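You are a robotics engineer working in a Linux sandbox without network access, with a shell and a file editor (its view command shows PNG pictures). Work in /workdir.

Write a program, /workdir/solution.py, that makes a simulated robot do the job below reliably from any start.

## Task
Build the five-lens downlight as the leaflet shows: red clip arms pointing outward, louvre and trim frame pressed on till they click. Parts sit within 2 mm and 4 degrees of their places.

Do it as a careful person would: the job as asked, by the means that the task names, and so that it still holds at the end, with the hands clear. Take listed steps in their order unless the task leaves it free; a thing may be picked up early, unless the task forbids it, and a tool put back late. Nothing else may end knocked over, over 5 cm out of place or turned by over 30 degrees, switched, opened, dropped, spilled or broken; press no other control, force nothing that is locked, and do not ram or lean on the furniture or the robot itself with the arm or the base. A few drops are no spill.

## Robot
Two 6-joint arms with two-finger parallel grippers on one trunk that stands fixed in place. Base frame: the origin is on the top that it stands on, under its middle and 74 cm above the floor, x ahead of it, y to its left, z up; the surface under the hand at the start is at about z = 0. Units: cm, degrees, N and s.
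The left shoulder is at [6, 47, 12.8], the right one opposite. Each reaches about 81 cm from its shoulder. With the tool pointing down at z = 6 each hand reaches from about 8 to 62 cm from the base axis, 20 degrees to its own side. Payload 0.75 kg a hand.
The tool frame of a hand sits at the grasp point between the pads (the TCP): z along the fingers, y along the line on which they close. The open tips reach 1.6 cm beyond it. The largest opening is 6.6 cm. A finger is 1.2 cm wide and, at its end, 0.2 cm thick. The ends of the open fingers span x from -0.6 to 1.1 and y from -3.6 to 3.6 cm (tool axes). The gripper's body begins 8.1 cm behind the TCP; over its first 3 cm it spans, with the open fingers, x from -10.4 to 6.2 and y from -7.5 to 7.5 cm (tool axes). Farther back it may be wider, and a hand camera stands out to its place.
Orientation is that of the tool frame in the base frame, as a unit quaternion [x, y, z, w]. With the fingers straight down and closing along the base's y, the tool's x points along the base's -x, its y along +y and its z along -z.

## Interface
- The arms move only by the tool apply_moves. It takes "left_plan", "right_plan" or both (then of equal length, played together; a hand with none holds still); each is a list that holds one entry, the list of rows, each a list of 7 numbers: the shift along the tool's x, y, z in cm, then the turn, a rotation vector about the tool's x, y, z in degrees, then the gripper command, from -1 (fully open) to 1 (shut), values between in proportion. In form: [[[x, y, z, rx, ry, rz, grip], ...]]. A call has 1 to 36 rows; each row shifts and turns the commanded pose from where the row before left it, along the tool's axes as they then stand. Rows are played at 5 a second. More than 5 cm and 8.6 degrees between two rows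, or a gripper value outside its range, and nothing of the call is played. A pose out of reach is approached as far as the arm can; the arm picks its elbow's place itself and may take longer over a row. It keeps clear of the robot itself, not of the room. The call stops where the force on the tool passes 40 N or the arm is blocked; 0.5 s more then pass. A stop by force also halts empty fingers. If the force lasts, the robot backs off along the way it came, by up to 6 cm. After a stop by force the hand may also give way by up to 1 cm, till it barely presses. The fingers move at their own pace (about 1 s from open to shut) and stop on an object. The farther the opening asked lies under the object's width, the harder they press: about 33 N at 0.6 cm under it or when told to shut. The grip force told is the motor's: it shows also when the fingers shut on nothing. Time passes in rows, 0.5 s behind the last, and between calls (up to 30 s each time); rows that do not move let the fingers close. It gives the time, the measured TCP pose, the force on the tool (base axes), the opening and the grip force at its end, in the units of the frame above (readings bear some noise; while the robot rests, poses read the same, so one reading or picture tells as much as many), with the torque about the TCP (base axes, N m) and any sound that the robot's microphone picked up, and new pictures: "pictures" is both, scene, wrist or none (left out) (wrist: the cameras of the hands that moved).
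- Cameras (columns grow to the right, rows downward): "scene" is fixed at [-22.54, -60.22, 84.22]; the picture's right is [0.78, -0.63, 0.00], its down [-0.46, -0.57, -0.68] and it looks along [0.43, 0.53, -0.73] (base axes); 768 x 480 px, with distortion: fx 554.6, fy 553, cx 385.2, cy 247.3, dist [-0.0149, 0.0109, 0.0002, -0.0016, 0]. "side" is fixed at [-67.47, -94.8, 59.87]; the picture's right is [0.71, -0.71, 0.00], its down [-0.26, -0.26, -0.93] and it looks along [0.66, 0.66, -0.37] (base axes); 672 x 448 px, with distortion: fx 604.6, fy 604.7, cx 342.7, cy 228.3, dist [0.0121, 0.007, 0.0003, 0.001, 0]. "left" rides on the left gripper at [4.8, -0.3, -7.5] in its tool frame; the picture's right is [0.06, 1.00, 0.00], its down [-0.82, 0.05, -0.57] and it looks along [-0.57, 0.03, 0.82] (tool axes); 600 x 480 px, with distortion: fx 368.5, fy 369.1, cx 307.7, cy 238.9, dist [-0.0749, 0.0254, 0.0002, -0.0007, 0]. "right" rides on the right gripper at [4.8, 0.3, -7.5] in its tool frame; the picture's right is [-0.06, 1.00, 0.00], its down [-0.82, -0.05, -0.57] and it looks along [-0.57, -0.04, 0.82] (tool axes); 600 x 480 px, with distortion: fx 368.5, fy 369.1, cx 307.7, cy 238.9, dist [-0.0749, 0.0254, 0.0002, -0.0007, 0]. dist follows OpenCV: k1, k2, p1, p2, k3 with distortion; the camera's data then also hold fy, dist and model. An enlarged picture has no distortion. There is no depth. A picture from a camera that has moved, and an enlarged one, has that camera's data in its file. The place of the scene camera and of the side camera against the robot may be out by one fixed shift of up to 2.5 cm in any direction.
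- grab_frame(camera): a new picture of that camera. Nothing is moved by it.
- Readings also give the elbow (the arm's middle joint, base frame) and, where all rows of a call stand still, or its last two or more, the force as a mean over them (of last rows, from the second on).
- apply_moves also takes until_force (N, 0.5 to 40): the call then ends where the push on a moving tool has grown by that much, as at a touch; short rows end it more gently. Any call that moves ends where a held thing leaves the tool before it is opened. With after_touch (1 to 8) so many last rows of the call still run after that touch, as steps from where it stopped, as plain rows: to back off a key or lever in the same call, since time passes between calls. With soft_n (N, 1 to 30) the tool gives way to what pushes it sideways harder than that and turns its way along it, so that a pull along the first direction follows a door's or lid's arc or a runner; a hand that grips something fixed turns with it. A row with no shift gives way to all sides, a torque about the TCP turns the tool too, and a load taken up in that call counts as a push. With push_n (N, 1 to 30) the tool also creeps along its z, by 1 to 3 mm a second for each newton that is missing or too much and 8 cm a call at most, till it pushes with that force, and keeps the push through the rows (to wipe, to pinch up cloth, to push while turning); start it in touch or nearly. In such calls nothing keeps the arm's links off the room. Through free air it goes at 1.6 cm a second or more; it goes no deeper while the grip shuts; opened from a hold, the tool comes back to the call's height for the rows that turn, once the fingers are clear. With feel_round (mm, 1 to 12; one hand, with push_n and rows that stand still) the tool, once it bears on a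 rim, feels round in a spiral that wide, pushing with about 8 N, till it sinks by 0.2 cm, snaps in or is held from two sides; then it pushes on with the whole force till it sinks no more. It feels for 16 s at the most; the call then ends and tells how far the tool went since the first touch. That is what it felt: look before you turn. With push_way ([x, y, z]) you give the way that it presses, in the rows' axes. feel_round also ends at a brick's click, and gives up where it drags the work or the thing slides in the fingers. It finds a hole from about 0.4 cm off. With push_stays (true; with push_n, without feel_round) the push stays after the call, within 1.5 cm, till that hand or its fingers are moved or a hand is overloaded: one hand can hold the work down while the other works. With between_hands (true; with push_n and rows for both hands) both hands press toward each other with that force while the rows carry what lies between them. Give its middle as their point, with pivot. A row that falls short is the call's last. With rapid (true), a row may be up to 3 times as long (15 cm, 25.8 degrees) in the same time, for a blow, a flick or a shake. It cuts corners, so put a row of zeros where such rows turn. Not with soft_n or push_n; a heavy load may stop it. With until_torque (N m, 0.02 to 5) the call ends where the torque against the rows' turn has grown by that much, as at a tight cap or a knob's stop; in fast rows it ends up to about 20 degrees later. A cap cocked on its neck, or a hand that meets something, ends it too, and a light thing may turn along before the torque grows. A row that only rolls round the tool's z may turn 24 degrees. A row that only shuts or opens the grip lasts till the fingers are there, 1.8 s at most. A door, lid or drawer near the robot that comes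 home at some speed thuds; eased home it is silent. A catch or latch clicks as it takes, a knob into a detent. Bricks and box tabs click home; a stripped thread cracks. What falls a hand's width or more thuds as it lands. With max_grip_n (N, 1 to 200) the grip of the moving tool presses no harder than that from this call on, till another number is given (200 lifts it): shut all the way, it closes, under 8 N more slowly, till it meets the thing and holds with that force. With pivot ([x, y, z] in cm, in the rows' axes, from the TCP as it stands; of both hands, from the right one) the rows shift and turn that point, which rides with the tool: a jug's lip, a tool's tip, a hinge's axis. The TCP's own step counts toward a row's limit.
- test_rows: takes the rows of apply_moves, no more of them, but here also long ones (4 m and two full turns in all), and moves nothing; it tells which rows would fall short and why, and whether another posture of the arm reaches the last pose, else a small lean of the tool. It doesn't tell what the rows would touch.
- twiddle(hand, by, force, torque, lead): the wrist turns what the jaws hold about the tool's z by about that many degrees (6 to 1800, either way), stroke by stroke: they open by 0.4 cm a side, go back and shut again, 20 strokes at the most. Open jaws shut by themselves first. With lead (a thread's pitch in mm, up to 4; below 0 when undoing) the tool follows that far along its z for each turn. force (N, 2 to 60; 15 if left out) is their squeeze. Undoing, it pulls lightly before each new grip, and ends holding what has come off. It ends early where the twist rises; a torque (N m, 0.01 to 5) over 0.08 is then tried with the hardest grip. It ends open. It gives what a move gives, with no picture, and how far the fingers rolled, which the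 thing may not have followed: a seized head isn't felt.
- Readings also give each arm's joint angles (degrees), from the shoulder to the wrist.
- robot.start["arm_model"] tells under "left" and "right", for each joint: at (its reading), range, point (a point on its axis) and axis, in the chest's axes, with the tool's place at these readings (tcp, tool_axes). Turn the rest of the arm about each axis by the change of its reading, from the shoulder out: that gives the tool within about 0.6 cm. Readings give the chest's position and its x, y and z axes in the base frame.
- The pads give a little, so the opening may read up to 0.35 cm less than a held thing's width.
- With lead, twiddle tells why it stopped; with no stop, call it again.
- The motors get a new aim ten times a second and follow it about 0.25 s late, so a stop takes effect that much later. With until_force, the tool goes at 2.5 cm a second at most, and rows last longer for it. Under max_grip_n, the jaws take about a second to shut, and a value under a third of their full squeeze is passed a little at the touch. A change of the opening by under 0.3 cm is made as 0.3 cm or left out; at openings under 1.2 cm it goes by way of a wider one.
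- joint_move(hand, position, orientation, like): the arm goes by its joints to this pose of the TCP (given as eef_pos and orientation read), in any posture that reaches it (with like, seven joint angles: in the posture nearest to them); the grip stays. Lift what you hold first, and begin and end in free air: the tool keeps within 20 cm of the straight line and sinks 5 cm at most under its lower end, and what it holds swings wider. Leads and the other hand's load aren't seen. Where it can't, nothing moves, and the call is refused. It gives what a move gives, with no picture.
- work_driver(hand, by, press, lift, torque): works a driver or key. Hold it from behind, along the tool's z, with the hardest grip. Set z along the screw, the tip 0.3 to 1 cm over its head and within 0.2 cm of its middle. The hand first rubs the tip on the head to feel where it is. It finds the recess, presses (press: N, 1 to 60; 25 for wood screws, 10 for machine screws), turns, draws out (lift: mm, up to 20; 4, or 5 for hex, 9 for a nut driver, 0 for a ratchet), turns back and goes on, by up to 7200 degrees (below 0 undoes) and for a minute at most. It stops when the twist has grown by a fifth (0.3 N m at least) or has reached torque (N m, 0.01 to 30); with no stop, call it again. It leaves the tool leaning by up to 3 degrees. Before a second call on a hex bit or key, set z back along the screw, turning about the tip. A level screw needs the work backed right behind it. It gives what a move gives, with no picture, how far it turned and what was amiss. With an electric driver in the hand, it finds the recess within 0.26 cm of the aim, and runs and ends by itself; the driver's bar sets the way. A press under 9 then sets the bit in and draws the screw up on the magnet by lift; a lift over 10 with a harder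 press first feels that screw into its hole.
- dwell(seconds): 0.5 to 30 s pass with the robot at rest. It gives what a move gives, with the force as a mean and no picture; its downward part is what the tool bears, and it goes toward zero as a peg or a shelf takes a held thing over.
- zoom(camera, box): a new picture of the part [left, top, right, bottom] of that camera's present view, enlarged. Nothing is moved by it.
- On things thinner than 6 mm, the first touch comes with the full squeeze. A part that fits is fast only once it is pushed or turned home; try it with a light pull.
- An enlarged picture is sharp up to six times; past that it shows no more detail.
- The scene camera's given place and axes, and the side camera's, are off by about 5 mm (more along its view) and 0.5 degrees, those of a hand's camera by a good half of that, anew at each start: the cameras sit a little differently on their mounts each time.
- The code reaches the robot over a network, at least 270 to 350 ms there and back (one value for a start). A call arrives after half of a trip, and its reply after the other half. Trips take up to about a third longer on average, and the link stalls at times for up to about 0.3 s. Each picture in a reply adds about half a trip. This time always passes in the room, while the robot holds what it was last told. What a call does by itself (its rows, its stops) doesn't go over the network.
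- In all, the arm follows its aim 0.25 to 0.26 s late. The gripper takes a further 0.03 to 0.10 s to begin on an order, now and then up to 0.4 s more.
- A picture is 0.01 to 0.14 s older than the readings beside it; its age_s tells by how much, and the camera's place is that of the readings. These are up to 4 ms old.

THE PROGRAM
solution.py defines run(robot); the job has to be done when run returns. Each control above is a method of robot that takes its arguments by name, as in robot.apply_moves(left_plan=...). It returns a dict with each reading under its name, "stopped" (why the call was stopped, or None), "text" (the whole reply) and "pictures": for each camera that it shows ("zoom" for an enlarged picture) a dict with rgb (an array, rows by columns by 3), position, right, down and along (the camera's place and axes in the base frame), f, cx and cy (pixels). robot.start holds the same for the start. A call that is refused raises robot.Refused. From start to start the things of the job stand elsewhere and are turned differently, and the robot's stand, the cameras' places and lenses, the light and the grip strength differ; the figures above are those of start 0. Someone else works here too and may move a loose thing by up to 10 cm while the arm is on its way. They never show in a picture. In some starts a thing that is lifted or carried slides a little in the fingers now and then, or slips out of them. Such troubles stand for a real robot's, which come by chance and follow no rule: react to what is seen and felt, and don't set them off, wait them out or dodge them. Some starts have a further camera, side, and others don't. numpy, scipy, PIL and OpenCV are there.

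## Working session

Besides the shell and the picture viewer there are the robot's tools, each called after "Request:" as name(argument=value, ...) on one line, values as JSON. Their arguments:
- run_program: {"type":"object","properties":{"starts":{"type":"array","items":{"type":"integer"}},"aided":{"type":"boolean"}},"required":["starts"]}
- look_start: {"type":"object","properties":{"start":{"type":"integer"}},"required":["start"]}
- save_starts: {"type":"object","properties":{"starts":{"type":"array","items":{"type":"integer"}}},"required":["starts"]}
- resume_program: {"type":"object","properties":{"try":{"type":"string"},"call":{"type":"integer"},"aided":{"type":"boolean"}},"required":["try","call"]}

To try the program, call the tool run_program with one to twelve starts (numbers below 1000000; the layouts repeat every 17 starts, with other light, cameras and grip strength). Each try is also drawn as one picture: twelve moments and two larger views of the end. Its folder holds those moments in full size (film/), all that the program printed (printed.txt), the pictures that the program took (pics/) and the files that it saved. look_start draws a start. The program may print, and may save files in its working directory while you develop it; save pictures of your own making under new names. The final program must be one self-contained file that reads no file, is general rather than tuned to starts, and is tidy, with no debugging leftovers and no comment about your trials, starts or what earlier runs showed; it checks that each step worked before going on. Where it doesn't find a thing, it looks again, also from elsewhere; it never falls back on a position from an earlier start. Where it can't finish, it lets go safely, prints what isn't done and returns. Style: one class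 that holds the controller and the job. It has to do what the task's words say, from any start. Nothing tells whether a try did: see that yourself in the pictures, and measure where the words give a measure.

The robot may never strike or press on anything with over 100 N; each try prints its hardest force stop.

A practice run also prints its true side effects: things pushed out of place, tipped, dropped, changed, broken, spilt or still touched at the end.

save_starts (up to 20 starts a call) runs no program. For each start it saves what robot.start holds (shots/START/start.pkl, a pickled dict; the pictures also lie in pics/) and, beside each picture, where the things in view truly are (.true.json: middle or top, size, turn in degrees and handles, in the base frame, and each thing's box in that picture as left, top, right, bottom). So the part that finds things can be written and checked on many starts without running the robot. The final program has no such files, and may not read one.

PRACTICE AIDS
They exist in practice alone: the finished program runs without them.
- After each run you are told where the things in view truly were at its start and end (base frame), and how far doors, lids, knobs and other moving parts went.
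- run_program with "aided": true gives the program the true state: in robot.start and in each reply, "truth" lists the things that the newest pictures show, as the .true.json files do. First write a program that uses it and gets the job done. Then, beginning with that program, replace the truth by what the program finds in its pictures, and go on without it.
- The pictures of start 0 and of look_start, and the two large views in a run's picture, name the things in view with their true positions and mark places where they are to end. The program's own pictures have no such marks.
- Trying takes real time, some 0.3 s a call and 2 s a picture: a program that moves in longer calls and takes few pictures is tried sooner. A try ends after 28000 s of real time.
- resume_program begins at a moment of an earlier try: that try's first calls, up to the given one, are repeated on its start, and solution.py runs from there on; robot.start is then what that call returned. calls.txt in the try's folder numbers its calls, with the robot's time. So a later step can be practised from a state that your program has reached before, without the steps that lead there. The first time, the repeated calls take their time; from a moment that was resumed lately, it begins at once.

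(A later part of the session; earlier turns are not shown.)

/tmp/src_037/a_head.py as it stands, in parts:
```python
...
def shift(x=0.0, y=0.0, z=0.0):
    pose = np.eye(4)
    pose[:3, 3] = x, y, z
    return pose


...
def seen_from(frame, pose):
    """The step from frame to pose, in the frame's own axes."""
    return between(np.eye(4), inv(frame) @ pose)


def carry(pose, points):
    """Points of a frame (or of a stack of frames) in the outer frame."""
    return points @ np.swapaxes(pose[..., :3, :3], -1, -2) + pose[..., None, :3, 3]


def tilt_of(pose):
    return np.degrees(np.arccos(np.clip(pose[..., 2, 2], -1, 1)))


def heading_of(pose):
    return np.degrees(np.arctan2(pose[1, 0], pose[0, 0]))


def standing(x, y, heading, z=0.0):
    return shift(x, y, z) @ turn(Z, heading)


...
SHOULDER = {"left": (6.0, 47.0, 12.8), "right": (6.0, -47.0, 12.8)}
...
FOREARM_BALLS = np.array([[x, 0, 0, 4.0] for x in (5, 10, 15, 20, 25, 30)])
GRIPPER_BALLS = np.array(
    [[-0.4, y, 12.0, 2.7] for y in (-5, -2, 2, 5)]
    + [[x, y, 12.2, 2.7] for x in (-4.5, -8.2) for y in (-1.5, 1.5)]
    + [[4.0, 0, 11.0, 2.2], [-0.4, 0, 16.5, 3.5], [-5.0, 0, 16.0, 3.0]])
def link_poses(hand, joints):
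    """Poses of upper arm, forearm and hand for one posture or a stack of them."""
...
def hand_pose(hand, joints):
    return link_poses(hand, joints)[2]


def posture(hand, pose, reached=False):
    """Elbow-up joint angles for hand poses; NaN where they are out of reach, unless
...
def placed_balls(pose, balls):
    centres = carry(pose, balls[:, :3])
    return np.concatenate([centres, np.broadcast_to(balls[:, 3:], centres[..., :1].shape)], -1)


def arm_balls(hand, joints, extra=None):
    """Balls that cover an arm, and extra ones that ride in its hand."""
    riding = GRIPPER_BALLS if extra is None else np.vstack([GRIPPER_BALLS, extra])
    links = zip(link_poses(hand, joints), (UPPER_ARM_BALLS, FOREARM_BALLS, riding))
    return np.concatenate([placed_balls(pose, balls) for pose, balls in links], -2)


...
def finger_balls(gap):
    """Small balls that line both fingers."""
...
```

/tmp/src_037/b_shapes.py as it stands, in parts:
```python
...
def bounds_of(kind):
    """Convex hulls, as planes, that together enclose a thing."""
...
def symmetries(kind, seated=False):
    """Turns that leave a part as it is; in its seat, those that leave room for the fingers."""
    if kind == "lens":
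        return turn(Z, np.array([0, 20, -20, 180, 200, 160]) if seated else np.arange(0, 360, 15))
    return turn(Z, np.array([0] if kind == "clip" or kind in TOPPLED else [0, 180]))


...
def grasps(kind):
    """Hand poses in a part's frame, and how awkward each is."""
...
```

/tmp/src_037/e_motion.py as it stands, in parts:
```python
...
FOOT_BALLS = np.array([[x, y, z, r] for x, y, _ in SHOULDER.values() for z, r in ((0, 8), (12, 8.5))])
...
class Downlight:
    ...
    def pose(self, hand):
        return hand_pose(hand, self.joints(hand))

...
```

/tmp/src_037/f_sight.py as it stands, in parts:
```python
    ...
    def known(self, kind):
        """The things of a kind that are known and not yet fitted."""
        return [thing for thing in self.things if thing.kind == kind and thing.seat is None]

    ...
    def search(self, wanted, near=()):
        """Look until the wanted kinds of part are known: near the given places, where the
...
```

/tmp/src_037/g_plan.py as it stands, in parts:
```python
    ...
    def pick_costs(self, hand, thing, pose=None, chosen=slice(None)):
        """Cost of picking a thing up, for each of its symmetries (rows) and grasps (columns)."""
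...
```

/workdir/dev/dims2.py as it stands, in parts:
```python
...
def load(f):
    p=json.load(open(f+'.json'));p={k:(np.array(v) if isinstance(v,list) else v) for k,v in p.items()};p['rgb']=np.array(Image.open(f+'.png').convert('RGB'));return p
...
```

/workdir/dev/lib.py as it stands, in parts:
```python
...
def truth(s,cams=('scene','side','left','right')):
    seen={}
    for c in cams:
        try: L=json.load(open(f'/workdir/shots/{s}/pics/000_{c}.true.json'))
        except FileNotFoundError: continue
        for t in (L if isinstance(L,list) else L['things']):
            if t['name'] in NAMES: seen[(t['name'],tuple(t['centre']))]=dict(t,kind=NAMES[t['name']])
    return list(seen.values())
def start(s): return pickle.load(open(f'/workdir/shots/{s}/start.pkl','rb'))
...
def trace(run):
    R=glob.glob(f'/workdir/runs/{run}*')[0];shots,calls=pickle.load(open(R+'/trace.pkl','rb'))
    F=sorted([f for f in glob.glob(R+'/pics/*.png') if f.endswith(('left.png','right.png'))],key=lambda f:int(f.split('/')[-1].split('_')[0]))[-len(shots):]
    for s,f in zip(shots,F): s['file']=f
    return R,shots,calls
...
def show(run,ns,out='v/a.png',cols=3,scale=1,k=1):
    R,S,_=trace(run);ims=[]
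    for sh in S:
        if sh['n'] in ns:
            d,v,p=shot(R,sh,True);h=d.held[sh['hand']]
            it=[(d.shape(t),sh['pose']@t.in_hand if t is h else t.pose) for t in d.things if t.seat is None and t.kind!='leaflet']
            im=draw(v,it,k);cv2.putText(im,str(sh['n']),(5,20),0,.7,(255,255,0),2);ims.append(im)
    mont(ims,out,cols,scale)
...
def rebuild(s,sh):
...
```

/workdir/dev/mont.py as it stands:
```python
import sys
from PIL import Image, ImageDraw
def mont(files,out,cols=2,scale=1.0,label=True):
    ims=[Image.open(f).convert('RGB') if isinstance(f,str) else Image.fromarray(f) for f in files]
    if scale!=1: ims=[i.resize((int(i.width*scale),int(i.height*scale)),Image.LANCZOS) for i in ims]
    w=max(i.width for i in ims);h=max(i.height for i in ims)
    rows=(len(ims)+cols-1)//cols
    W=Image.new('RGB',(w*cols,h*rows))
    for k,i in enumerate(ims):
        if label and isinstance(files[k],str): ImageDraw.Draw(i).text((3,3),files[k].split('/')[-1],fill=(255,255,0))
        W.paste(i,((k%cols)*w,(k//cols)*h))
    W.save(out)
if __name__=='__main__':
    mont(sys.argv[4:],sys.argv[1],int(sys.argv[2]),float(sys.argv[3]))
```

```bash
cd /workdir; cat > /tmp/t3.py <<'E'
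exec(open('/workdir/dev/lib.py').read())
out=pickle.load(open('runs/038_start85/fold.pkl','rb'))
B=[];F=[]
for h,Q,t in out:
    m=re.search(r'\(row (\d+): ([^;]*)',t)
    if m:
        i=int(m.group(1))-1;B.append((h,Q[i]));F+=[(h,q) for q in Q[:max(i-1,0)][-4:]]
    else: F+=[(h,q) for q in Q[-4:]]
B+=[('right',np.array(q)) for q in ([67.1,-14.8,65.,39.3,49.5,-114.8],[69.6,-12.3,65.9,42.7,45.8,-116.3])]
HP=np.array([[x,y,z] for x in(-8,-4,0,4) for y in(0,) for z in range(0,24,2)]+[[0,y,z] for y in(-5,-3,3,5) for z in(0,2,4,8,10,12)],float)
FP=np.array([[x,0,z] for x in(-10,-5,0) for z in range(-6,24,2)],float)
def D(L):
    return np.array([norm(carry(hand_pose(h,q),HP)[:,None]-(FP+[SHOULDER[h][0],SHOULDER[h][1],0]),axis=-1) for h,q in L])
DB,DF=D(B),D(F);T=np.sort(DF,0)[3];left=np.ones(len(B),bool)
for _ in range(8):
    c=(DB[left]<T).sum(0);i,j=np.unravel_index(c.argmax(),c.shape)
    print(HP[i],FP[j],T[i,j].round(2),c.max(),np.percentile(DB[left][DB[left][:,i,j]<T[i,j],i,j],[5,50,95]),DB[-2:,i,j]);left&=~(DB[:,i,j]<T[i,j])
print(left.sum())
for k in np.flatnonzero(left): h,q=B[k];P=hand_pose(h,q);print(h,q,P[:3,3]-SHOULDER[h]+[0,0,12.8],tilt_of(P).round())
E
python3 /tmp/t3.py
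```

```text
[0. 5. 4.] [0. 0. 2.] 13.26 26 [12.01 12.64 13.1 ] [23.18 23.38]
[ 0. -3. 12.] [0. 0. 2.] 17.84 15 [15.77 16.72 17.74] [17.69 17.33]
[ 0. -3.  0.] [0. 0. 2.] 12.13 12 [10.98 11.53 12.05] [16.99 17.59]
[-4.  0. 14.] [-5.  0. -4.] 25.52 7 [23.82 24.81 25.44] [27.41 26.76]
[0. 5. 8.] [0. 0. 2.] 15.07 6 [14.13 14.52 14.97] [23.35 23.31]
[-8.  0.  2.] [-10.   0.  14.] 12.96 4 [10.97 12.39 12.81] [23.35 23.96]
[ 0. -3.  8.] [0. 0. 2.] 16.12 3 [15.56 15.95 15.96] [16.52 16.48]
[-8.  0.  0.] [0. 0. 6.] 6.18 2 [4.37 4.9  5.43] [24.22 24.9 ]
32
right [ -30.    -20.6    60.15   19.7    61.66 -161.12] [16.12 -2.09  3.43] 20.0
right [ 57.37 -19.74  54.84  -6.54  70.94 113.43] [ 9.37 10.95  5.07] 17.0
right [ -4.26 -45.52  63.59  -4.71  61.78 -82.5 ] [14.92 -3.05  7.59] 11.0
right [-32.12 -14.78  49.99  16.97  86.03  -4.14] [13.22 -0.89  8.51] 35.0
right [ -8.64   4.31  49.2   10.12  78.46 115.61] [12.52  2.18  2.2 ] 43.0
right [ 67.66 -30.76  56.95  19.86  83.89  -2.4 ] [-3.13 11.59  9.37] 28.0
right [  0.21 -42.8   60.75  -0.81  74.8   16.51] [11.17 -0.15  8.07] 3.0
right [ 58.48 -33.39  60.36 -23.3   82.43  43.25] [11.51  2.97  8.71] 29.0
right [  38.22  -21.57   59.07   -0.87   58.82 -115.93] [13.05  9.5   3.14] 6.0
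right [  41.47  -24.75   53.39    6.93   76.8  -112.67] [ 8.77 10.69  7.4 ] 17.0
right [ 40.29 -18.98  51.83   0.87  78.4  107.96] [9.78 9.17 6.66] 21.0
right [ -1.68 -22.21  53.94  -1.43  79.73 153.44] [12.11 -0.72  6.83] 22.0
right [  1.28 -22.67  59.42  -1.67  60.09 122.24] [15.63  0.11  3.35] 7.0
right [ 26.26   0.66  43.97 -15.28  94.54 -11.92] [12.99  0.    8.34] 51.0
right [ -15.06  -21.44   62.69   32.99   67.84 -111.45] [14.56  7.05  4.94] 34.0
right [ 49.45 -24.44  59.75 -21.74  65.28 -61.5 ] [15.05  5.9   5.27] 22.0
right [ 27.48 -15.15  50.81  -0.26  83.29 131.87] [10.63  5.73  6.8 ] 29.0
right [ 41.86 -25.89  57.16  -5.47  68.45 -44.43] [11.95  7.78  5.67] 11.0
right [ -21.82  -22.56   61.25   14.85   55.78 -145.67] [16.83 -2.07  2.9 ] 13.0
right [ 52.16  -3.48  50.47 -23.19  82.27 152.61] [14.15  4.74  5.36] 44.0
right [ 54.41 -23.86  55.17   0.17  71.44 101.14] [ 7.97 11.85  5.97] 13.0
right [  18.1   -24.92   52.93    9.87   79.25 -133.81] [11.54  7.32  7.96] 20.0
right [ 35.94 -12.67  57.36 -12.39  69.84  60.92] [11.89  3.61  2.98] 27.0
right [ 17.97 -20.42  54.84  -6.73  75.25  72.34] [12.62  1.87  5.82] 21.0
right [  49.55  -22.28   59.35    5.2    59.91 -131.99] [ 9.15 12.91  3.3 ] 8.0
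right [ 45.07  -5.04  48.26 -16.93  83.9  136.27] [13.4   4.93  5.89] 40.0
left [-30.97 -24.48  57.13  -7.66  66.85 -97.74] [ 11.22 -10.24   5.26] 12.0
left [-47.99 -19.89  55.76   2.25  69.74 128.08] [10.28 -9.8   4.61] 16.0
left [ 20.44 -47.31  63.79  -7.38  70.17  38.31] [11.9   1.87  7.58] 8.0
left [-48.37  14.87  42.61   5.1   83.76  76.74] [10.2  -8.07  1.55] 51.0
left [ -67.92   -3.76   47.1    18.52   89.91 -138.7 ] [10.64 -8.57  7.36] 46.0
left [-47.2  -14.04  54.05  11.26  73.89 110.85] [12.17 -6.7   4.61] 26.0
```

```bash
cd /workdir; cat > /tmp/t4.py <<'E'
exec(open('/workdir/dev/lib.py').read())
out=pickle.load(open('runs/038_start85/fold.pkl','rb'))
B=[];F=[]
for h,Q,t in out:
    m=re.search(r'\(row (\d+): ([^;]*)',t)
    if m:
        i=int(m.group(1))-1;B.append((h,Q[i]));F+=[(h,q) for q in Q[:max(i-1,0)][-1:]]
    else: F+=[(h,q) for q in Q[-1:]]
dist=lambda a,b:(norm(a[:,None,:3]-b[:,:3],axis=-1)-a[:,None,3]-b[:,3]).min()
def feats(h,q):
    up,fo,ha=link_poses(h,q)
    Fo=placed_balls(fo,FOREARM_BALLS);G=placed_balls(ha,GRIPPER_BALLS);Fi=placed_balls(ha,finger_balls(6.6))
    return np.array([dist(G,FOOT_BALLS),dist(Fo,FOOT_BALLS),dist(Fi,FOOT_BALLS)])
fb=np.array([feats(*b) for b in B]);ff=np.array([feats(*b) for b in F])
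for tg in (0,1,1.5,2,2.5,3):
  for to in (0,3):
    print(tg,to,[((fb<[tg,to,tf]).any(1).sum(),(ff<[tg,to,tf]).any(1).sum()) for tf in (-9,2,3,3.5,4.5)],len(fb),len(ff))
R,S,C=trace('037_start85')
sh=[s for s in S if s['n']==168][0];d=rebuild(85,sh);th=d.known('carrier')[0];print(th.pose[:3,3])
c=d.pick_costs('right',th);G=grasps('carrier')[0]
for k in np.argsort(c,axis=None)[:25]:
    r,col=np.unravel_index(k,c.shape);P=th.pose@symmetries('carrier')[r]@G[col];q=posture('right',P)
    print(r,seen_from(np.eye(4),G[col]).round(1),c[r,col].round(1),q.round(),feats('right',q).round(1))
E
python3 /tmp/t4.py | sed 's/np.int64//g'; grep -n "grasp\|fetch carrier" runs/032_start68/log.txt | sed -n 3,9p
```

```text
0 0 [((25), (56)), ((45), (113)), ((69), (148)), ((83), (185)), ((97), (246))] 105 650
0 3 [((30), (71)), ((50), (128)), ((74), (163)), ((88), (200)), ((101), (261))] 105 650
1 0 [((44), (97)), ((55), (138)), ((75), (168)), ((89), (200)), ((98), (255))] 105 650
1 3 [((48), (111)), ((59), (152)), ((79), (182)), ((93), (214)), ((102), (269))] 105 650
1.5 0 [((51), (120)), ((60), (152)), ((79), (178)), ((93), (207)), ((101), (260))] 105 650
1.5 3 [((54), (134)), ((63), (166)), ((82), (192)), ((96), (221)), ((104), (274))] 105 650
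2 0 [((60), (157)), ((68), (180)), ((84), (201)), ((97), (226)), ((102), (275))] 105 650
2 3 [((62), (167)), ((70), (190)), ((86), (211)), ((99), (236)), ((104), (285))] 105 650
2.5 0 [((70), (189)), ((76), (206)), ((90), (223)), ((98), (246)), ((103), (290))] 105 650
2.5 3 [((72), (197)), ((78), (214)), ((92), (231)), ((100), (254)), ((105), (298))] 105 650
3 0 [((76), (217)), ((80), (230)), ((92), (244)), ((100), (264)), ((105), (303))] 105 650
3 3 [((76), (224)), ((80), (237)), ((92), (251)), ((100), (271)), ((105), (310))] 105 650
[ -2.49 -23.62   0.04]
1 [ -5.6   0.    0.3   0.  -30.    0. ] 9.2 [ 68. -12.  66.  46.  43.  59.] [2.5 5.6 6.3]
0 [ 5.6  0.   0.3  0.  30.   0. ] 9.3 [  70.  -13.   66.   46.   43. -118.] [2.8 5.8 6.2]
1 [ -4.2   0.    0.3   0.  -30.    0. ] 9.4 [ 73. -11.  66.  48.  42.  62.] [3.1 5.7 7. ]
0 [ 2.2  0.   0.4  0.  40.   0. ] 9.9 [  71.   -7.   67.   64.   45. -134.] [3.8 5.2 7.7]
1 [ -2.2   0.    0.4   0.  -40.    0. ] 10.2 [69. -6. 67. 64. 45. 43.] [3.5 5.  7.9]
0 [ 4.2  0.   0.3  0.  30.   0. ] 10.4 [  75.  -12.   65.   48.   41. -116.] [3.5 5.9 6.8]
0 [-0.4  0.   0.5  0.  50.   0. ] 10.9 [  71.    1.   68.   79.   50. -151.] [4.6 4.6 8.8]
0 [ 4.2  0.   0.4  0.  40.   0. ] 10.9 [  65.   -7.   67.   60.   48. -136.] [2.7 5.  6.7]
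1 [ -4.2   0.    0.4   0.  -40.    0. ] 11.3 [63. -6. 68. 60. 48. 41.] [2.5 4.9 6.8]
0 [ 5.5  0.   0.4  0.  40.   0. ] 11.8 [  60.   -7.   67.   57.   50. -138.] [2.1 5.  6.1]
1 [ -5.5   0.    0.4   0.  -40.    0. ] 12.1 [58. -6. 68. 57. 50. 40.] [2.  4.9 6.1]
0 [ 2.1  0.   0.5  0.  50.   0. ] 12.2 [  62.    1.   68.   72.   53. -152.] [3.2 4.5 7.3]
0 [ 4.1  0.   0.5  0.  50.   0. ] 13.4 [  56.    1.   68.   67.   56. -153.] [2.3 4.6 6.3]
0 [-0.4  0.   0.5  0.  60.   0. ] 13.7 [  63.   10.   69.   84.   60. -166.] [4.3 4.2 8.2]
0 [ 5.4  0.   0.5  0.  50.   0. ] 14.3 [  51.    1.   68.   63.   57. -154.] [1.9 4.8 5.7]
0 [ 2.1  0.   0.5  0.  60.   0. ] 15.0 [  55.   10.   68.   76.   62. -166.] [3.1 4.4 6.7]
0 [-2.9  0.   0.5  0.  60.   0. ] 15.2 [  72.   11.   68.   92.   59. -166.] [5.8 4.4 9.9]
0 [ 4.1  0.   0.5  0.  60.   0. ] 16.1 [  49.   11.   68.   69.   63. -166.] [2.4 4.7 5.7]
0 [ 5.4  0.   0.5  0.  60.   0. ] 16.7 [  44.   11.   67.   65.   64. -166.] [2.  5.  5.1]
0 [  5.5  -0.1   0.4 -15.3  39.7   5.6] 35.5 [  62.    3.   56.   44.   61. -129.] [5.  9.7 7.5]
1 [  0.3   0.1   0.4  15.3 -39.7   5.6] 35.7 [75.  5. 55. 53. 56. 55.] [ 7.2 10.  10.5]
1 [ -5.5   0.1   0.4  15.3 -39.7   5.6] 36.1 [61.  4. 56. 44. 61. 50.] [4.8 9.6 7.6]
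1 [ -5.6   0.2   0.4  23.8 -19.7   4.2] inf [75.  4. 48. 26. 63. 81.] [ 7.7 12.4  9.2]
1 [ -5.7   0.3   0.4  31.7 -19.5   5.6] inf [75. 10. 43. 25. 70. 81.] [ 9.3 14.  10. ]
1 [ -5.8  -0.3   0.4 -32.    0.    0. ] inf [ 127.  -19.   73.  -55.   35. -160.] [-0.6  2.7  6.8]
33:136 318s fetch carrier right 49.9 [ -3.08 -23.3   -0.42]
36:155 361s fetch carrier right 70.7 [ -2.49 -23.61  -0.01]
39:170 401s grasp [ -5.49   0.14   0.41  15.34 -39.74   5.58]
51:199 453s fetch carrier right 102.7 [ -2.5  -23.63  -0.  ]
52:209 478s grasp [ 4.25  0.    0.35  0.   30.    0.  ]
59:238 542s fetch carrier right 0.8 [ 34.   -15.07  -0.07]
61:245 551s grasp [0.   0.   0.28 0.   0.   0.  ]
```

```bash
cd /workdir; cat > /tmp/t1.py <<'E'
exec(open('/workdir/dev/lib.py').read())
R,S,C=trace('037_start85')
for n,k,o,aim in C:
    if 277<=n<=286:
        print(n,k,o.get('right_joint angles'),o.get('right_eef_pos'),o.get('right_wrist_force'),o.get('right_torque'))
show('037_start85',[277,279],cols=2)
E
python3 /tmp/t1.py
```

```text
277 apply_moves [63.2, -5.0, 0.0, 157.4, 66.0, 56.3, -144.4] [-0.19, -25.57, 3.67] [-3.5, -2.2, 1.5] [-0.09, -0.07, -0.05]
278 apply_moves [69.3, 0.4, 0.0, 157.7, 75.0, 52.2, -149.9] [-1.82, -24.67, 2.03] [2.1, 1.2, 3.8] [-0.06, 0.1, 0.02]
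279 apply_moves [69.3, 0.4, 0.0, 157.8, 75.0, 52.1, -150.0] [-1.83, -24.69, 2.01] [2.0, -0.2, 3.9] [-0.07, 0.09, 0.07]
280 apply_moves [70.0, 1.1, 0.0, 157.4, 75.4, 52.0, -149.9] [-2.04, -24.57, 1.87] [-0.2, -5.9, 2.0] [0.06, 0.07, 0.17]
281 apply_moves [69.6, 1.1, 0.0, 157.4, 75.4, 52.0, -149.9] [-1.87, -24.49, 1.86] [-2.2, -2.1, 0.7] [0.0, -0.11, 0.04]
282 apply_moves [69.8, 1.1, 0.0, 157.4, 75.8, 52.0, -149.8] [-1.95, -24.42, 1.93] [2.9, 0.9, -2.4] [0.02, 0.04, 0.08]
283 apply_moves [69.8, 1.1, 0.0, 157.7, 75.8, 52.2, -149.8] [-2.06, -24.63, 1.89] [1.8, 3.0, -1.2] [-0.1, -0.11, -0.1]
284 apply_moves [69.9, 1.4, 0.0, 157.6, 75.7, 52.2, -150.0] [-2.1, -24.64, 1.8] [8.6, -19.2, 21.1] [0.17, -0.46, -0.58]
285 apply_moves [69.9, 1.6, 0.0, 157.5, 75.9, 52.3, -150.3] [-2.13, -24.57, 1.82] [-0.9, 0.7, 1.5] [-0.07, -0.05, -0.09]
286 apply_moves [69.5, -23.4, 0.0, 151.5, 56.6, 63.6, -116.2] [-1.71, -24.86, 10.96] [1.2, -1.7, -5.5] [0.11, -0.06, -0.06]
```

View /workdir/v/a.png

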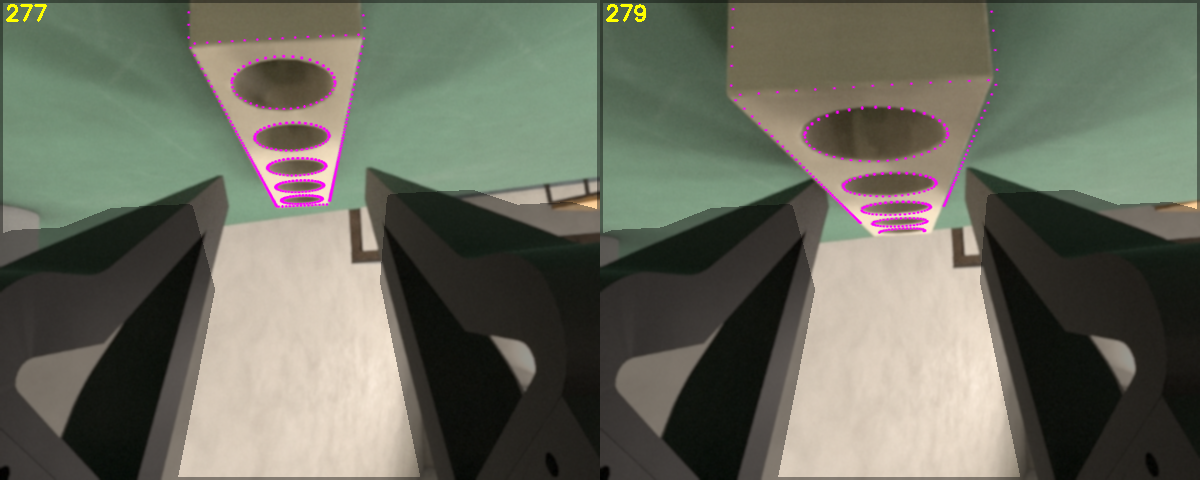

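```bash
cd /workdir; sed -n '/^29[0-9] /,/^34[0-9] /p' runs/037_start83/log.txt | cut -c1-200 | head -40; cat > /tmp/t1.py <<'E'
exec(open('/workdir/dev/lib.py').read())
R,S,C=trace('037_start83')
for i,(n,k,o,aim) in enumerate(C):
    if 302<=n<=306 or 322<=n<=328:
        print(n,k,o.get('left_joint angles'),o.get('left_eef_pos'),o.get('left_wrist_force'),o.get('left_elbow'),[ (t['centre'],t['yaw']) for t in (o.get('truth') or []) if t['name']=='leaflet'])
for sh in S:
    if sh['n']<330:
        L=[t for t in sh['things'] if t['kind']=='leaflet']
        if L and (sh['n']<70 or sh['n']>280): print(sh['n'],sh['hand'],L[0]['pose'][:3,3],heading_of(L[0]['pose']).round(1))
print([t for t in truth(83%17) if t['kind']=='leaflet'])
print([t for t in start(83%17)['truth'] if t['name']=='leaflet'] if 'truth' in start(83%17) else json.load(open(f'shots/{83%17}/pics/000_scene.true.json')))
E
python3 /tmp/t1.py | cut -c1-400
```

```text
290 542s     refit 0.5 [ 0.    0.03 -0.   -0.01 -0.01  0.  ]
290 542s   hold 0.46 0.46 [-0. -0. -0.  0.  0. -0.]
290 542s entry [ 0.07  0.   -1.51  0.28  0.21  0.17]
296 550s     refit 0.47 [-0.   -0.    0.    0.01 -0.01 -0.  ]
296 550s   hold 0.45 0.45 [-0. -0. -0.  0. -0. -0.]
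296 550s lowered [ 0.01 -0.06  0.63 -0.1  -0.6   0.18]
302 562s inspect 0.74
302 562s judge lens 0.74 1.0 [-0.   -0.02 -0.07  0.17  0.05  0.  ]
302 562s    wedged 0.39
302 562s == add lens
302 562s fetch lens left 1.7 [48.44 22.19 -0.  ]
306 568s grasp [-0.09  0.    0.8   0.   10.    0.  ]
308 576s   track lens 0.79 [ 0.01 -0.08  0.08 -0.02  0.06 -2.  ]
316 586s   track lens 0.74 [-0.08 -0.01 -0.06 -0.01  0.08 -1.99]
324 598s     refit 0.45 [-0.02 -0.    0.01 -0.01 -0.    0.  ]
324 598s   hold 0.39 0.45 [-0.02 -0.    0.01 -0.01 -0.    0.  ]
324 598s in hand [-0.15  0.    0.64  0.01  9.93 -0.  ] 2.21
327 604s     refit 0.63 [ 0.   -0.01 -0.   -0.    0.01  0.  ]
327 604s   hold 0.62 0.62 [ 0. -0. -0.  0.  0.  0.]
327 604s   track body 0.79 [ 0.33  0.26 -0.21  1.12 -0.11 -0.33]
329 607s     refit 0.61 [ 0.   -0.01 -0.   -0.01  0.01  0.  ]
329 607s   hold 0.59 0.59 [-0. -0.  0.  0.  0.  0.]
329 607s   track body 0.73 [ 0.01  0.01 -0.04  0.29  0.08  0.04]
331 612s     refit 0.64 [ 0.   -0.   -0.   -0.01  0.01  0.  ]
331 612s   hold 0.65 0.65 [ 0.  0. -0. -0.  0.  0.]
331 612s   track body 0.75 [ 0.18  0.02 -0.    0.3   0.07 -0.31]
331 612s two sides [ 0.18  0.02 -0.    0.3   0.07 -0.31]
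336 619s     refit 0.6 [ 0.   -0.01 -0.   -0.01  0.01  0.  ]
336 619s   hold 0.59 0.59 [ 0. -0. -0. -0.  0.  0.]
336 619s entry [-0.05  0.01 -1.37  0.2   0.05  0.07]
341 626s     refit 0.64 [ 0.   -0.01 -0.   -0.    0.02  0.  ]
302 apply_moves [49.2, 19.2, 0.0, 94.4, 45.1, 57.6, -88.5] [28.36, 2.89, 12.0] [3.8, -6.0, -3.4] [16.09, 35.3, 39.21] [([54.5, -5.1, 13.3], -85.0)]
303 test_rows None None None None [([54.5, -5.1, 13.3], -85.0)]
304 apply_moves [25.3, 29.4, 0.0, 71.8, 13.6, 80.9, -99.8] [48.04, 22.05, 10.73] [-9.9, 3.8, -1.1] [24.0, 38.51, 35.99] [([54.6, -5.0, 13.3], -85.0)]
305 apply_moves [25.3, 29.4, 0.0, 71.8, 13.6, 80.9, -99.8] [48.05, 22.05, 10.73] [-8.9, 4.4, -0.9] [24.0, 38.51, 35.99] [([54.6, -5.0, 13.3], -85.0)]
306 test_rows None None None None [([54.6, -5.0, 13.3], -85.0)]
322 apply_moves [26.3, 34.2, 0.0, 80.2, 16.0, 67.5, -105.8] [47.43, 20.83, 2.59] [0.9, -0.2, 2.7] [25.48, 37.4, 34.31] [([54.6, -5.0, 13.3], -85.0)]
323 apply_moves [26.3, 30.6, 0.0, 76.6, 15.7, 74.6, -104.4] [47.33, 20.78, 7.42] [1.5, -0.7, -4.1] [24.31, 38.0, 35.61] [([54.6, -5.0, 13.3], -85.0)]
324 apply_moves [26.3, 30.6, 0.0, 76.1, 15.5, 75.2, -104.2] [47.36, 20.81, 7.69] [-1.1, 0.8, -3.4] [24.31, 38.0, 35.61] [([54.6, -5.0, 13.3], -85.0)]
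325 test_rows None None None None [([54.6, -5.0, 13.3], -85.0)]
326 apply_moves [66.2, 28.8, 0.0, 72.4, 12.0, 85.8, -141.4] [21.05, 2.54, 11.04] [1.7, -1.3, 2.8] [13.9, 29.0, 36.2] [([52.9, -9.6, 13.3], -79.0)]
327 apply_moves [66.2, 28.8, 0.0, 72.4, 12.0, 85.8, -141.4] [21.04, 2.55, 11.02] [0.5, -0.2, 1.9] [13.9, 29.0, 36.2] [([52.9, -9.6, 13.3], -79.0)]
328 apply_moves [66.7, 31.0, 0.0, 74.2, 10.7, 82.3, -142.1] [21.2, 2.36, 8.13] [0.8, -0.3, 2.8] [14.11, 28.09, 35.52] [([52.9, -9.6, 13.3], -79.0)]
4 left [46.52 -4.36  0.  ] 5.1
8 right [46.52 -4.36  0.  ] 5.1
11 right [46.52 -4.36  0.  ] 5.1
14 right [44.31 -6.15  0.  ] 5.7
17 right [44.31 -6.15  0.  ] 5.7
20 right [44.31 -6.15  0.  ] 5.7
25 left [45.56 -6.65  0.  ] 5.6
28 left [45.56 -6.65  0.  ] 5.6
31 left [45.56 -6.65  0.  ] 5.6
34 left [46.07 -5.22  0.  ] 4.9
37 left [45.88 -4.02  0.  ] 5.7
40 left [45.88 -4.02  0.  ] 5.7
46 left [45.88 -4.02  0.  ] 5.7
50 left [45.88 -4.02  0.  ] 5.7
58 left [45.88 -4.02  0.  ] 5.7
61 left [45.88 -4.02  0.  ] 5.7
63 left [45.88 -4.02  0.  ] 5.7
65 left [45.88 -4.02  0.  ] 5.7
290 left [45.47 -5.88  0.  ] 2.3
296 left [45.47 -5.88  0.  ] 2.3
302 left [45.47 -5.88  0.  ] 2.3
305 left [45.47 -5.88  0.  ] 2.3
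308 left [45.47 -5.88  0.  ] 2.3
316 left [45.47 -5.88  0.  ] 2.3
324 left [45.47 -5.88  0.  ] 2.3
327 left [45.47 -5.88  0.  ] 2.3
329 left [45.47 -5.88  0.  ] 2.3
[{'name': 'leaflet', 'centre': [54.5, -5.1, 13.3], 'size': [42.0, 19.3, 26.5], 'yaw': -85.0, 'tilt': 0, 'foot_top_z': [0.0, 26.5], 'box': [71, 225, 535, 487], 'kind': 'leaflet'}]
{'time_s': 0.0, 'things': [{'name': 'narrow downlight body', 'centre': [25.0, -3.9, 1.4], 'size': [16.2, 3.4, 2.8], 'yaw': 156.0, 'tilt': 0, 'foot_top_z': [0.0, 2.8], 'box': [341, 275, 423, 299]}, {'name': 'wide led board', 'centre': [26.5, 24.2, 1.7], 'size': [13.6, 2.6, 0.3], 'yaw': -90.0, 'tilt': 0, 'foot_top_z': [1.5, 1.8], 'box': [308, 174, 344, 216]}, {'name': 'lens carrier', 'centre': [9.9,
```

View /workdir/runs/037_start83/film.png

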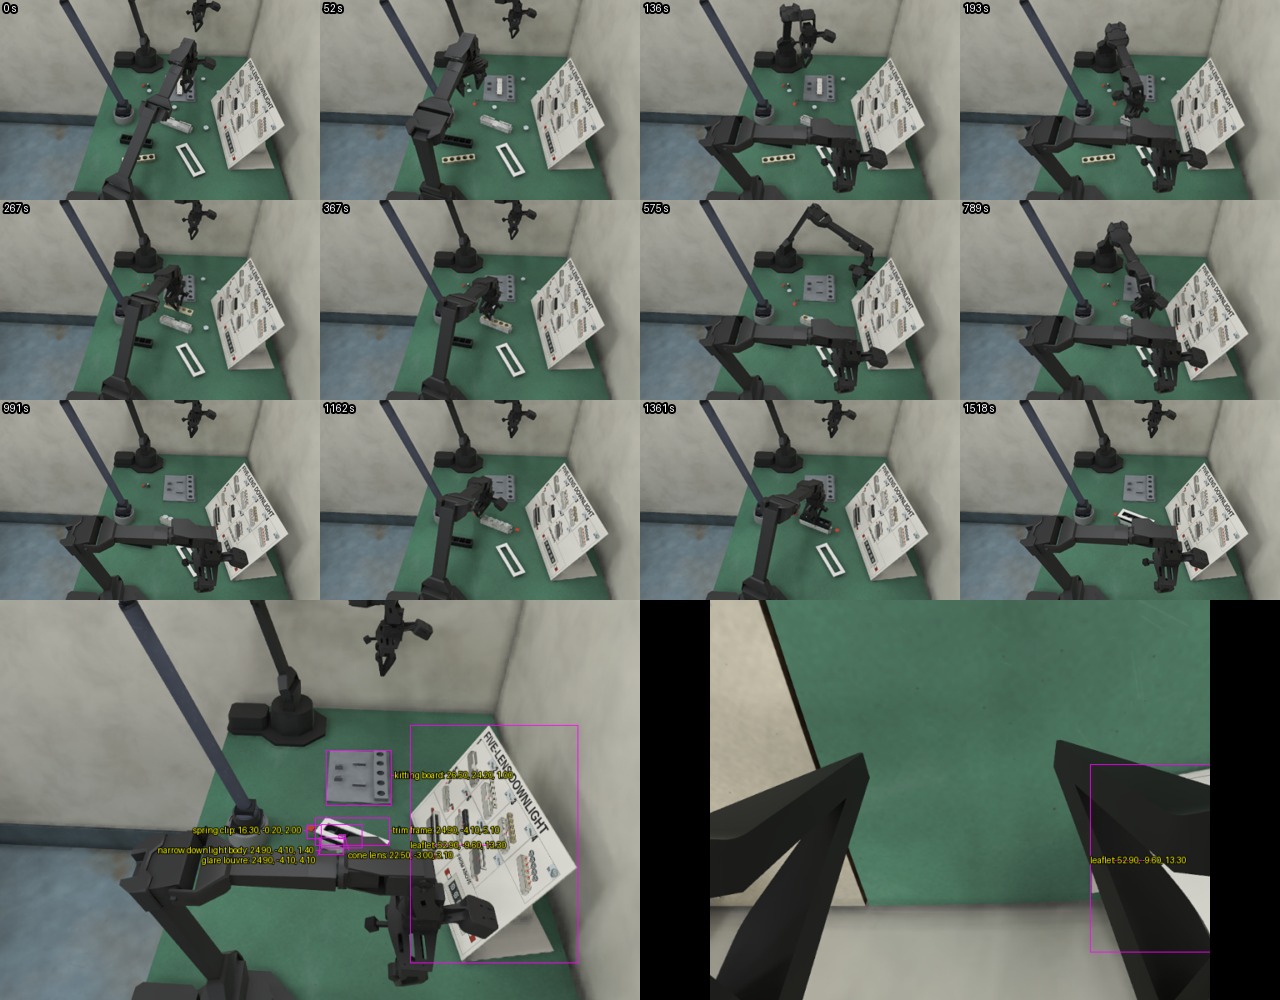

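```bash
cd /workdir; cat > /tmp/t1.py <<'E'
exec(open('/workdir/dev/lib.py').read())
R,S,C=trace('037_start83')
c={n:(o,aim) for n,k,o,aim in C}
true=standing(54.6,-5.0,5.0)@shift(-9.65)
est=[t for sh in S if sh['n']==324 for t in sh['things'] if t['kind']=='leaflet'][0]['pose']
print(true[:3,3],est[:3,3],heading_of(est))
def clr(b,pose):
    pl=bounds_of('leaflet')[0]@inv(pose);return (b[...,:3]@pl[:,:3].T+pl[:,3]).max(-1)-b[...,3]
for a,b in ((303,305),(325,327)):
  A,B=c[a][1]['left'],c[b][1]['left'];print(A,B)
  for t in np.linspace(0,1,21):
    q=A+(B-A)*t;bl=arm_balls('left',q,finger_balls(2.4)[::6]);k=clr(bl,true);k2=clr(bl,est)
    P=hand_pose('left',q);print(round(t,2),P[:3,3],heading_of(P).round(),'true',k.min().round(1),k.argmin()-13,bl[k.argmin()],'est',k2.min().round(1))
E
python3 /tmp/t1.py | cut -c1-400
```

```text
[44.99 -5.84  0.  ] [45.47 -5.88  0.  ] 2.2879671321727013
[-49.    17.58   3.87 -41.15  57.88  84.13] [-25.05  29.06 -19.38  -9.44  81.34  96.49]
0.0 [28.75  2.86 11.35] 66.0 true 13.7 0 [36.18  7.31 21.06  2.7 ] est 14.7
0.05 [29.87  3.49 11.22] 65.0 true 12.8 0 [37.17  7.72 21.12  2.7 ] est 13.8
0.1 [30.99  4.17 11.08] 64.0 true 12.0 0 [38.15  8.16 21.18  2.7 ] est 13.0
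0.15 [32.11  4.88 10.95] 63.0 true 11.1 0 [39.13  8.64 21.23  2.7 ] est 12.1
0.2 [33.23  5.64 10.81] 63.0 true 10.2 0 [40.11  9.15 21.28  2.7 ] est 11.3
0.25 [34.34  6.44 10.68] 62.0 true 9.3 0 [41.08  9.7  21.32  2.7 ] est 10.4
0.3 [35.45  7.29 10.56] 61.0 true 8.4 0 [42.05 10.29 21.35  2.7 ] est 9.5
0.35 [36.55  8.18 10.43] 61.0 true 7.5 0 [43.01 10.91 21.39  2.7 ] est 8.7
0.4 [37.64  9.11 10.32] 60.0 true 6.7 0 [43.96 11.57 21.41  2.7 ] est 7.8
0.45 [38.71 10.08 10.21] 60.0 true 5.8 0 [44.9  12.27 21.44  2.7 ] est 7.0
0.5 [39.78 11.1  10.1 ] 60.0 true 4.9 0 [45.83 13.   21.46  2.7 ] est 6.1
0.55 [40.82 12.15 10.01] 60.0 true 4.0 0 [46.74 13.77 21.47  2.7 ] est 5.3
0.6 [41.85 13.25  9.92] 59.0 true 3.2 0 [47.65 14.57 21.49  2.7 ] est 4.5
0.65 [42.85 14.39  9.85] 59.0 true 2.3 0 [48.54 15.41 21.5   2.7 ] est 3.6
0.7 [43.84 15.56  9.79] 59.0 true 1.5 0 [49.41 16.28 21.51  2.7 ] est 2.8
0.75 [44.79 16.77  9.74] 59.0 true 0.7 0 [50.27 17.18 21.52  2.7 ] est 2.1
0.8 [45.72 18.02  9.7 ] 59.0 true -0.1 0 [51.11 18.12 21.53  2.7 ] est 1.3
0.85 [46.63 19.31  9.67] 59.0 true 0.5 0 [51.93 19.1  21.54  2.7 ] est 1.0
0.9 [47.5  20.63  9.66] 60.0 true 1.5 0 [52.73 20.1  21.55  2.7 ] est 2.0
0.95 [48.33 21.98  9.66] 60.0 true 2.4 0 [53.51 21.14 21.56  2.7 ] est 3.0
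1.0 [49.14 23.37  9.68] 60.0 true 2.2 4 [49.22 20.48 22.44  2.7 ] est 3.3
[-26.48  29.27 -15.13 -10.98  75.25 100.52] [-66.51  28.66 -18.48  -7.21  86.25 138.24]
0.0 [48.57 21.74  7.39] 56.0 true 1.8 4 [48.15 19.35 20.26  2.7 ] est 2.5
0.05 [47.59 20.37  7.49] 52.0 true 0.4 0 [52.23 18.95 19.56  2.7 ] est 0.8
0.1 [46.57 19.04  7.6 ] 48.0 true -0.9 0 [51.08 17.27 19.67  2.7 ] est 0.5
0.15 [45.5  17.75  7.7 ] 44.0 true 0.4 0 [49.86 15.64 19.77  2.7 ] est 1.7
0.2 [44.4 16.5  7.8] 40.0 true 1.7 0 [48.58 14.06 19.87  2.7 ] est 2.9
0.25 [43.25 15.29  7.9 ] 36.0 true 1.7 8 [47.72 18.98 18.07  2.2 ] est 3.2
0.3 [42.07 14.13  8.01] 32.0 true 2.7 8 [46.77 17.48 18.19  2.2 ] est 4.1
0.35 [40.85 13.    8.11] 28.0 true 3.8 8 [45.76 16.   18.3   2.2 ] est 5.1
0.4 [39.59 11.93  8.22] 24.0 true 4.9 8 [44.7  14.56 18.42  2.2 ] est 6.2
0.45 [38.31 10.9   8.33] 20.0 true 6.0 8 [43.58 13.15 18.53  2.2 ] est 7.3
0.5 [36.99  9.91  8.43] 16.0 true 7.3 8 [42.4  11.78 18.64  2.2 ] est 8.4
0.55 [35.64  8.98  8.54] 12.0 true 8.5 8 [41.16 10.45 18.76  2.2 ] est 9.6
0.6 [34.27  8.09  8.65] 8.0 true 9.8 8 [39.88  9.16 18.87  2.2 ] est 10.9
0.65 [32.86  7.26  8.76] 4.0 true 11.1 8 [38.54  7.92 18.98  2.2 ] est 12.2
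0.7 [31.44  6.47  8.88] -0.0 true 12.5 8 [37.15  6.72 19.09  2.2 ] est 13.5
0.75 [29.99  5.74  8.99] -4.0 true 13.9 8 [35.71  5.58 19.2   2.2 ] est 14.9
0.8 [28.53  5.06  9.1 ] -8.0 true 15.4 8 [34.22  4.49 19.31  2.2 ] est 16.3
0.85 [27.04  4.43  9.22] -12.0 true 16.9 8 [32.69  3.45 19.42  2.2 ] est 17.7
0.9 [25.54  3.85  9.33] -16.0 true 18.4 8 [31.11  2.47 19.53  2.2 ] est 19.2
0.95 [24.02  3.33  9.45] -20.0 true 19.9 8 [29.5   1.55 19.64  2.2 ] est 20.7
1.0 [22.49  2.86  9.57] -24.0 true 21.5 8 [27.85  0.69 19.75  2.2 ] est 22.3
```

```bash
cd /workdir; cat dev/t_plan.py; python3 dev/t_plan.py "range(17)" > /tmp/plan_before.txt 2>&1; cat /tmp/plan_before.txt | cut -c1-220
```

```text
exec(open('/workdir/dev/lib.py').read())
def world(s):
    d=Downlight(SimpleNamespace(start=start(s)));T=truth(s)
    for t in T:
        k=t['kind'];x,y,z=t['centre'];h=t['yaw']
        if k=='leaflet': p=standing(x-9.65,y,h+90)
        elif k=='clip':
            p=standing(x,y,h,0 if t['tilt']>20 else .6)@resting(k,turn(Y,t['tilt']));c=carry(p,np.array([[1.5,0,-.5]]))[0];p[:2,3]-=c[:2]-[x,y]
        elif k=='lens': p=standing(x,y,h,.6*(z>1.2))@resting(k,turn(Y,t['tilt']))
        else: p=standing(x,y,h,1.5*(k=='board'))
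        d.note(k,p)
    if not d.known('leaflet'): d.note('leaflet',standing({2:35,3:50,4:46,5:46,8:50,11:49}[s],0,0))
    return d
if __name__=='__main__':
  for s in eval(sys.argv[1]):
    d=world(s);t0=time.time()
    try: site,bl=d.choose_site()
    except Exception as e: print(s,'ERR',repr(e));continue
    b=d.known('body')[0];o='%d body %s %.0f -> '%(s,b.pose[:2,3],heading_of(b.pose))+('stay' if site is None else '%s %.0f'%(site[:2,3],heading_of(site)))+' %.0fs '%(time.time()-t0)
    o+=str([b.kind for b in bl])
    if site is not None: o+='pick %.0f '%min(d.pick_costs(h,b).min() for h in HANDS);b.pose=site
    for b_ in bl: d.things.remove(b_)
    for k in SEATS:
        o+=' '+k[:4]
        for t in d.known(k):
            c={h:(d.pick_costs(h,t)+np.minimum(np.min([d.direct_costs(h,k,b.pose@q) for q in SEATS[k]],0),40)).min() for h in HANDS};h=min(c,key=c.get)
            o+=' %s%.0f'%(h[0],c[h])
        for t in d.known(k): d.things.remove(t)
    print(o)
0 body [19.3 -1.9] -176 -> [31.  3.] 45 13s []pick 1  boar l1 carr r50 lens l0 l5 l2 l5 r0 clip l43 l1 louv r46 trim r5
1 body [38.1 -5.3] 128 -> [31. -3.] 75 12s ['lens']pick 0  boar l4 carr r2 lens l0 l1 l0 l0 clip l43 l1 louv r0 trim r0
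2 body [15.1  2. ] -94 -> [31. -3.] 90 10s ['clip']pick 7  boar l5 carr r1 lens l86 l0 l0 l11 linf clip r3 louv linf trim r43
3 body [18.1  2.6] -91 -> [31.  9.] 0 10s []pick 3  boar l1 carr l4 lens l3 l46 l3 l0 l3 clip l2 l2 louv r40 trim r40
4 body [17.  -4.3] -173 -> [28.  3.] 30 9s ['lens']pick 2  boar l1 carr r1 lens l3 l0 l0 l8 clip l2 l2 louv r74 trim r6
5 body [36.3  4.6] 92 -> [31.  0.] 60 10s []pick 0  boar l2 carr l1 lens l16 l0 l2 l48 l7 clip l2 l4 louv r0 trim r0
6 body [34.6 -6.4] 89 -> [31. -3.] 75 11s []pick 0  boar l4 carr r3 lens l0 l1 l3 l0 r5 clip l52 l2 louv r0 trim r0
7 body [30.4  0.9] -119 -> [28.  0.] 45 12s []pick 0  boar l1 carr l53 lens l0 l0 l3 l0 l0 clip l44 l2 louv r0 trim r0
8 body [22.7  7.8] -170 -> [31. -3.] 135 13s []pick 0  boar l2 carr r0 lens l0 l5 l8 l0 l0 clip l3 l43 louv r0 trim r1
9 body [ 12.5 -20.2] 30 -> [31.  6.] 180 13s ['lens']pick 2  boar l1 carr r40 lens l3 l0 l5 l2 clip l2 l4 louv r40 trim r40
10 body [ 40.7 -27. ] -6 -> [31.  0.] 60 12s ['lens']pick 0  boar l1 carr r0 lens l3 l0 l0 l0 clip l2 l46 louv r6 trim r0
11 body [35.2  7.4] 168 -> stay 14s [] boar l1 carr r42 lens l0 l0 l3 l3 l3 clip r42 l6 louv r40 trim r40
12 body [ 21.7 -14.8] -29 -> [28.  3.] 30 10s ['clip', 'clip']pick 0  boar l1 carr r2 lens l3 l0 l0 r0 l1 clip louv r3 trim r43
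13 body [ 27.2 -10. ] 91 -> [28. -6.] 90 8s []pick 0  boar l4 carr r0 lens l0 l0 l0 l31 l9 clip l2 l2 louv r0 trim r0
14 body [ 26.3 -30.2] 77 -> [28. -3.] 165 9s []pick 0  boar l2 carr r50 lens l0 l0 l5 l11 r0 clip l43 l102 louv r0 trim r0
15 body [25.  -3.9] 156 -> [28.  0.] 60 14s []pick 0  boar l1 carr r4 lens l2 l4 l0 l0 r0 clip l45 l47 louv r46 trim r1
16 body [21.8 -4.6] -82 -> [31.  6.] 15 12s ['lens']pick 0  boar l1 carr r44 lens l0 l0 l3 l0 clip r4 l3 louv r40 trim r40
```

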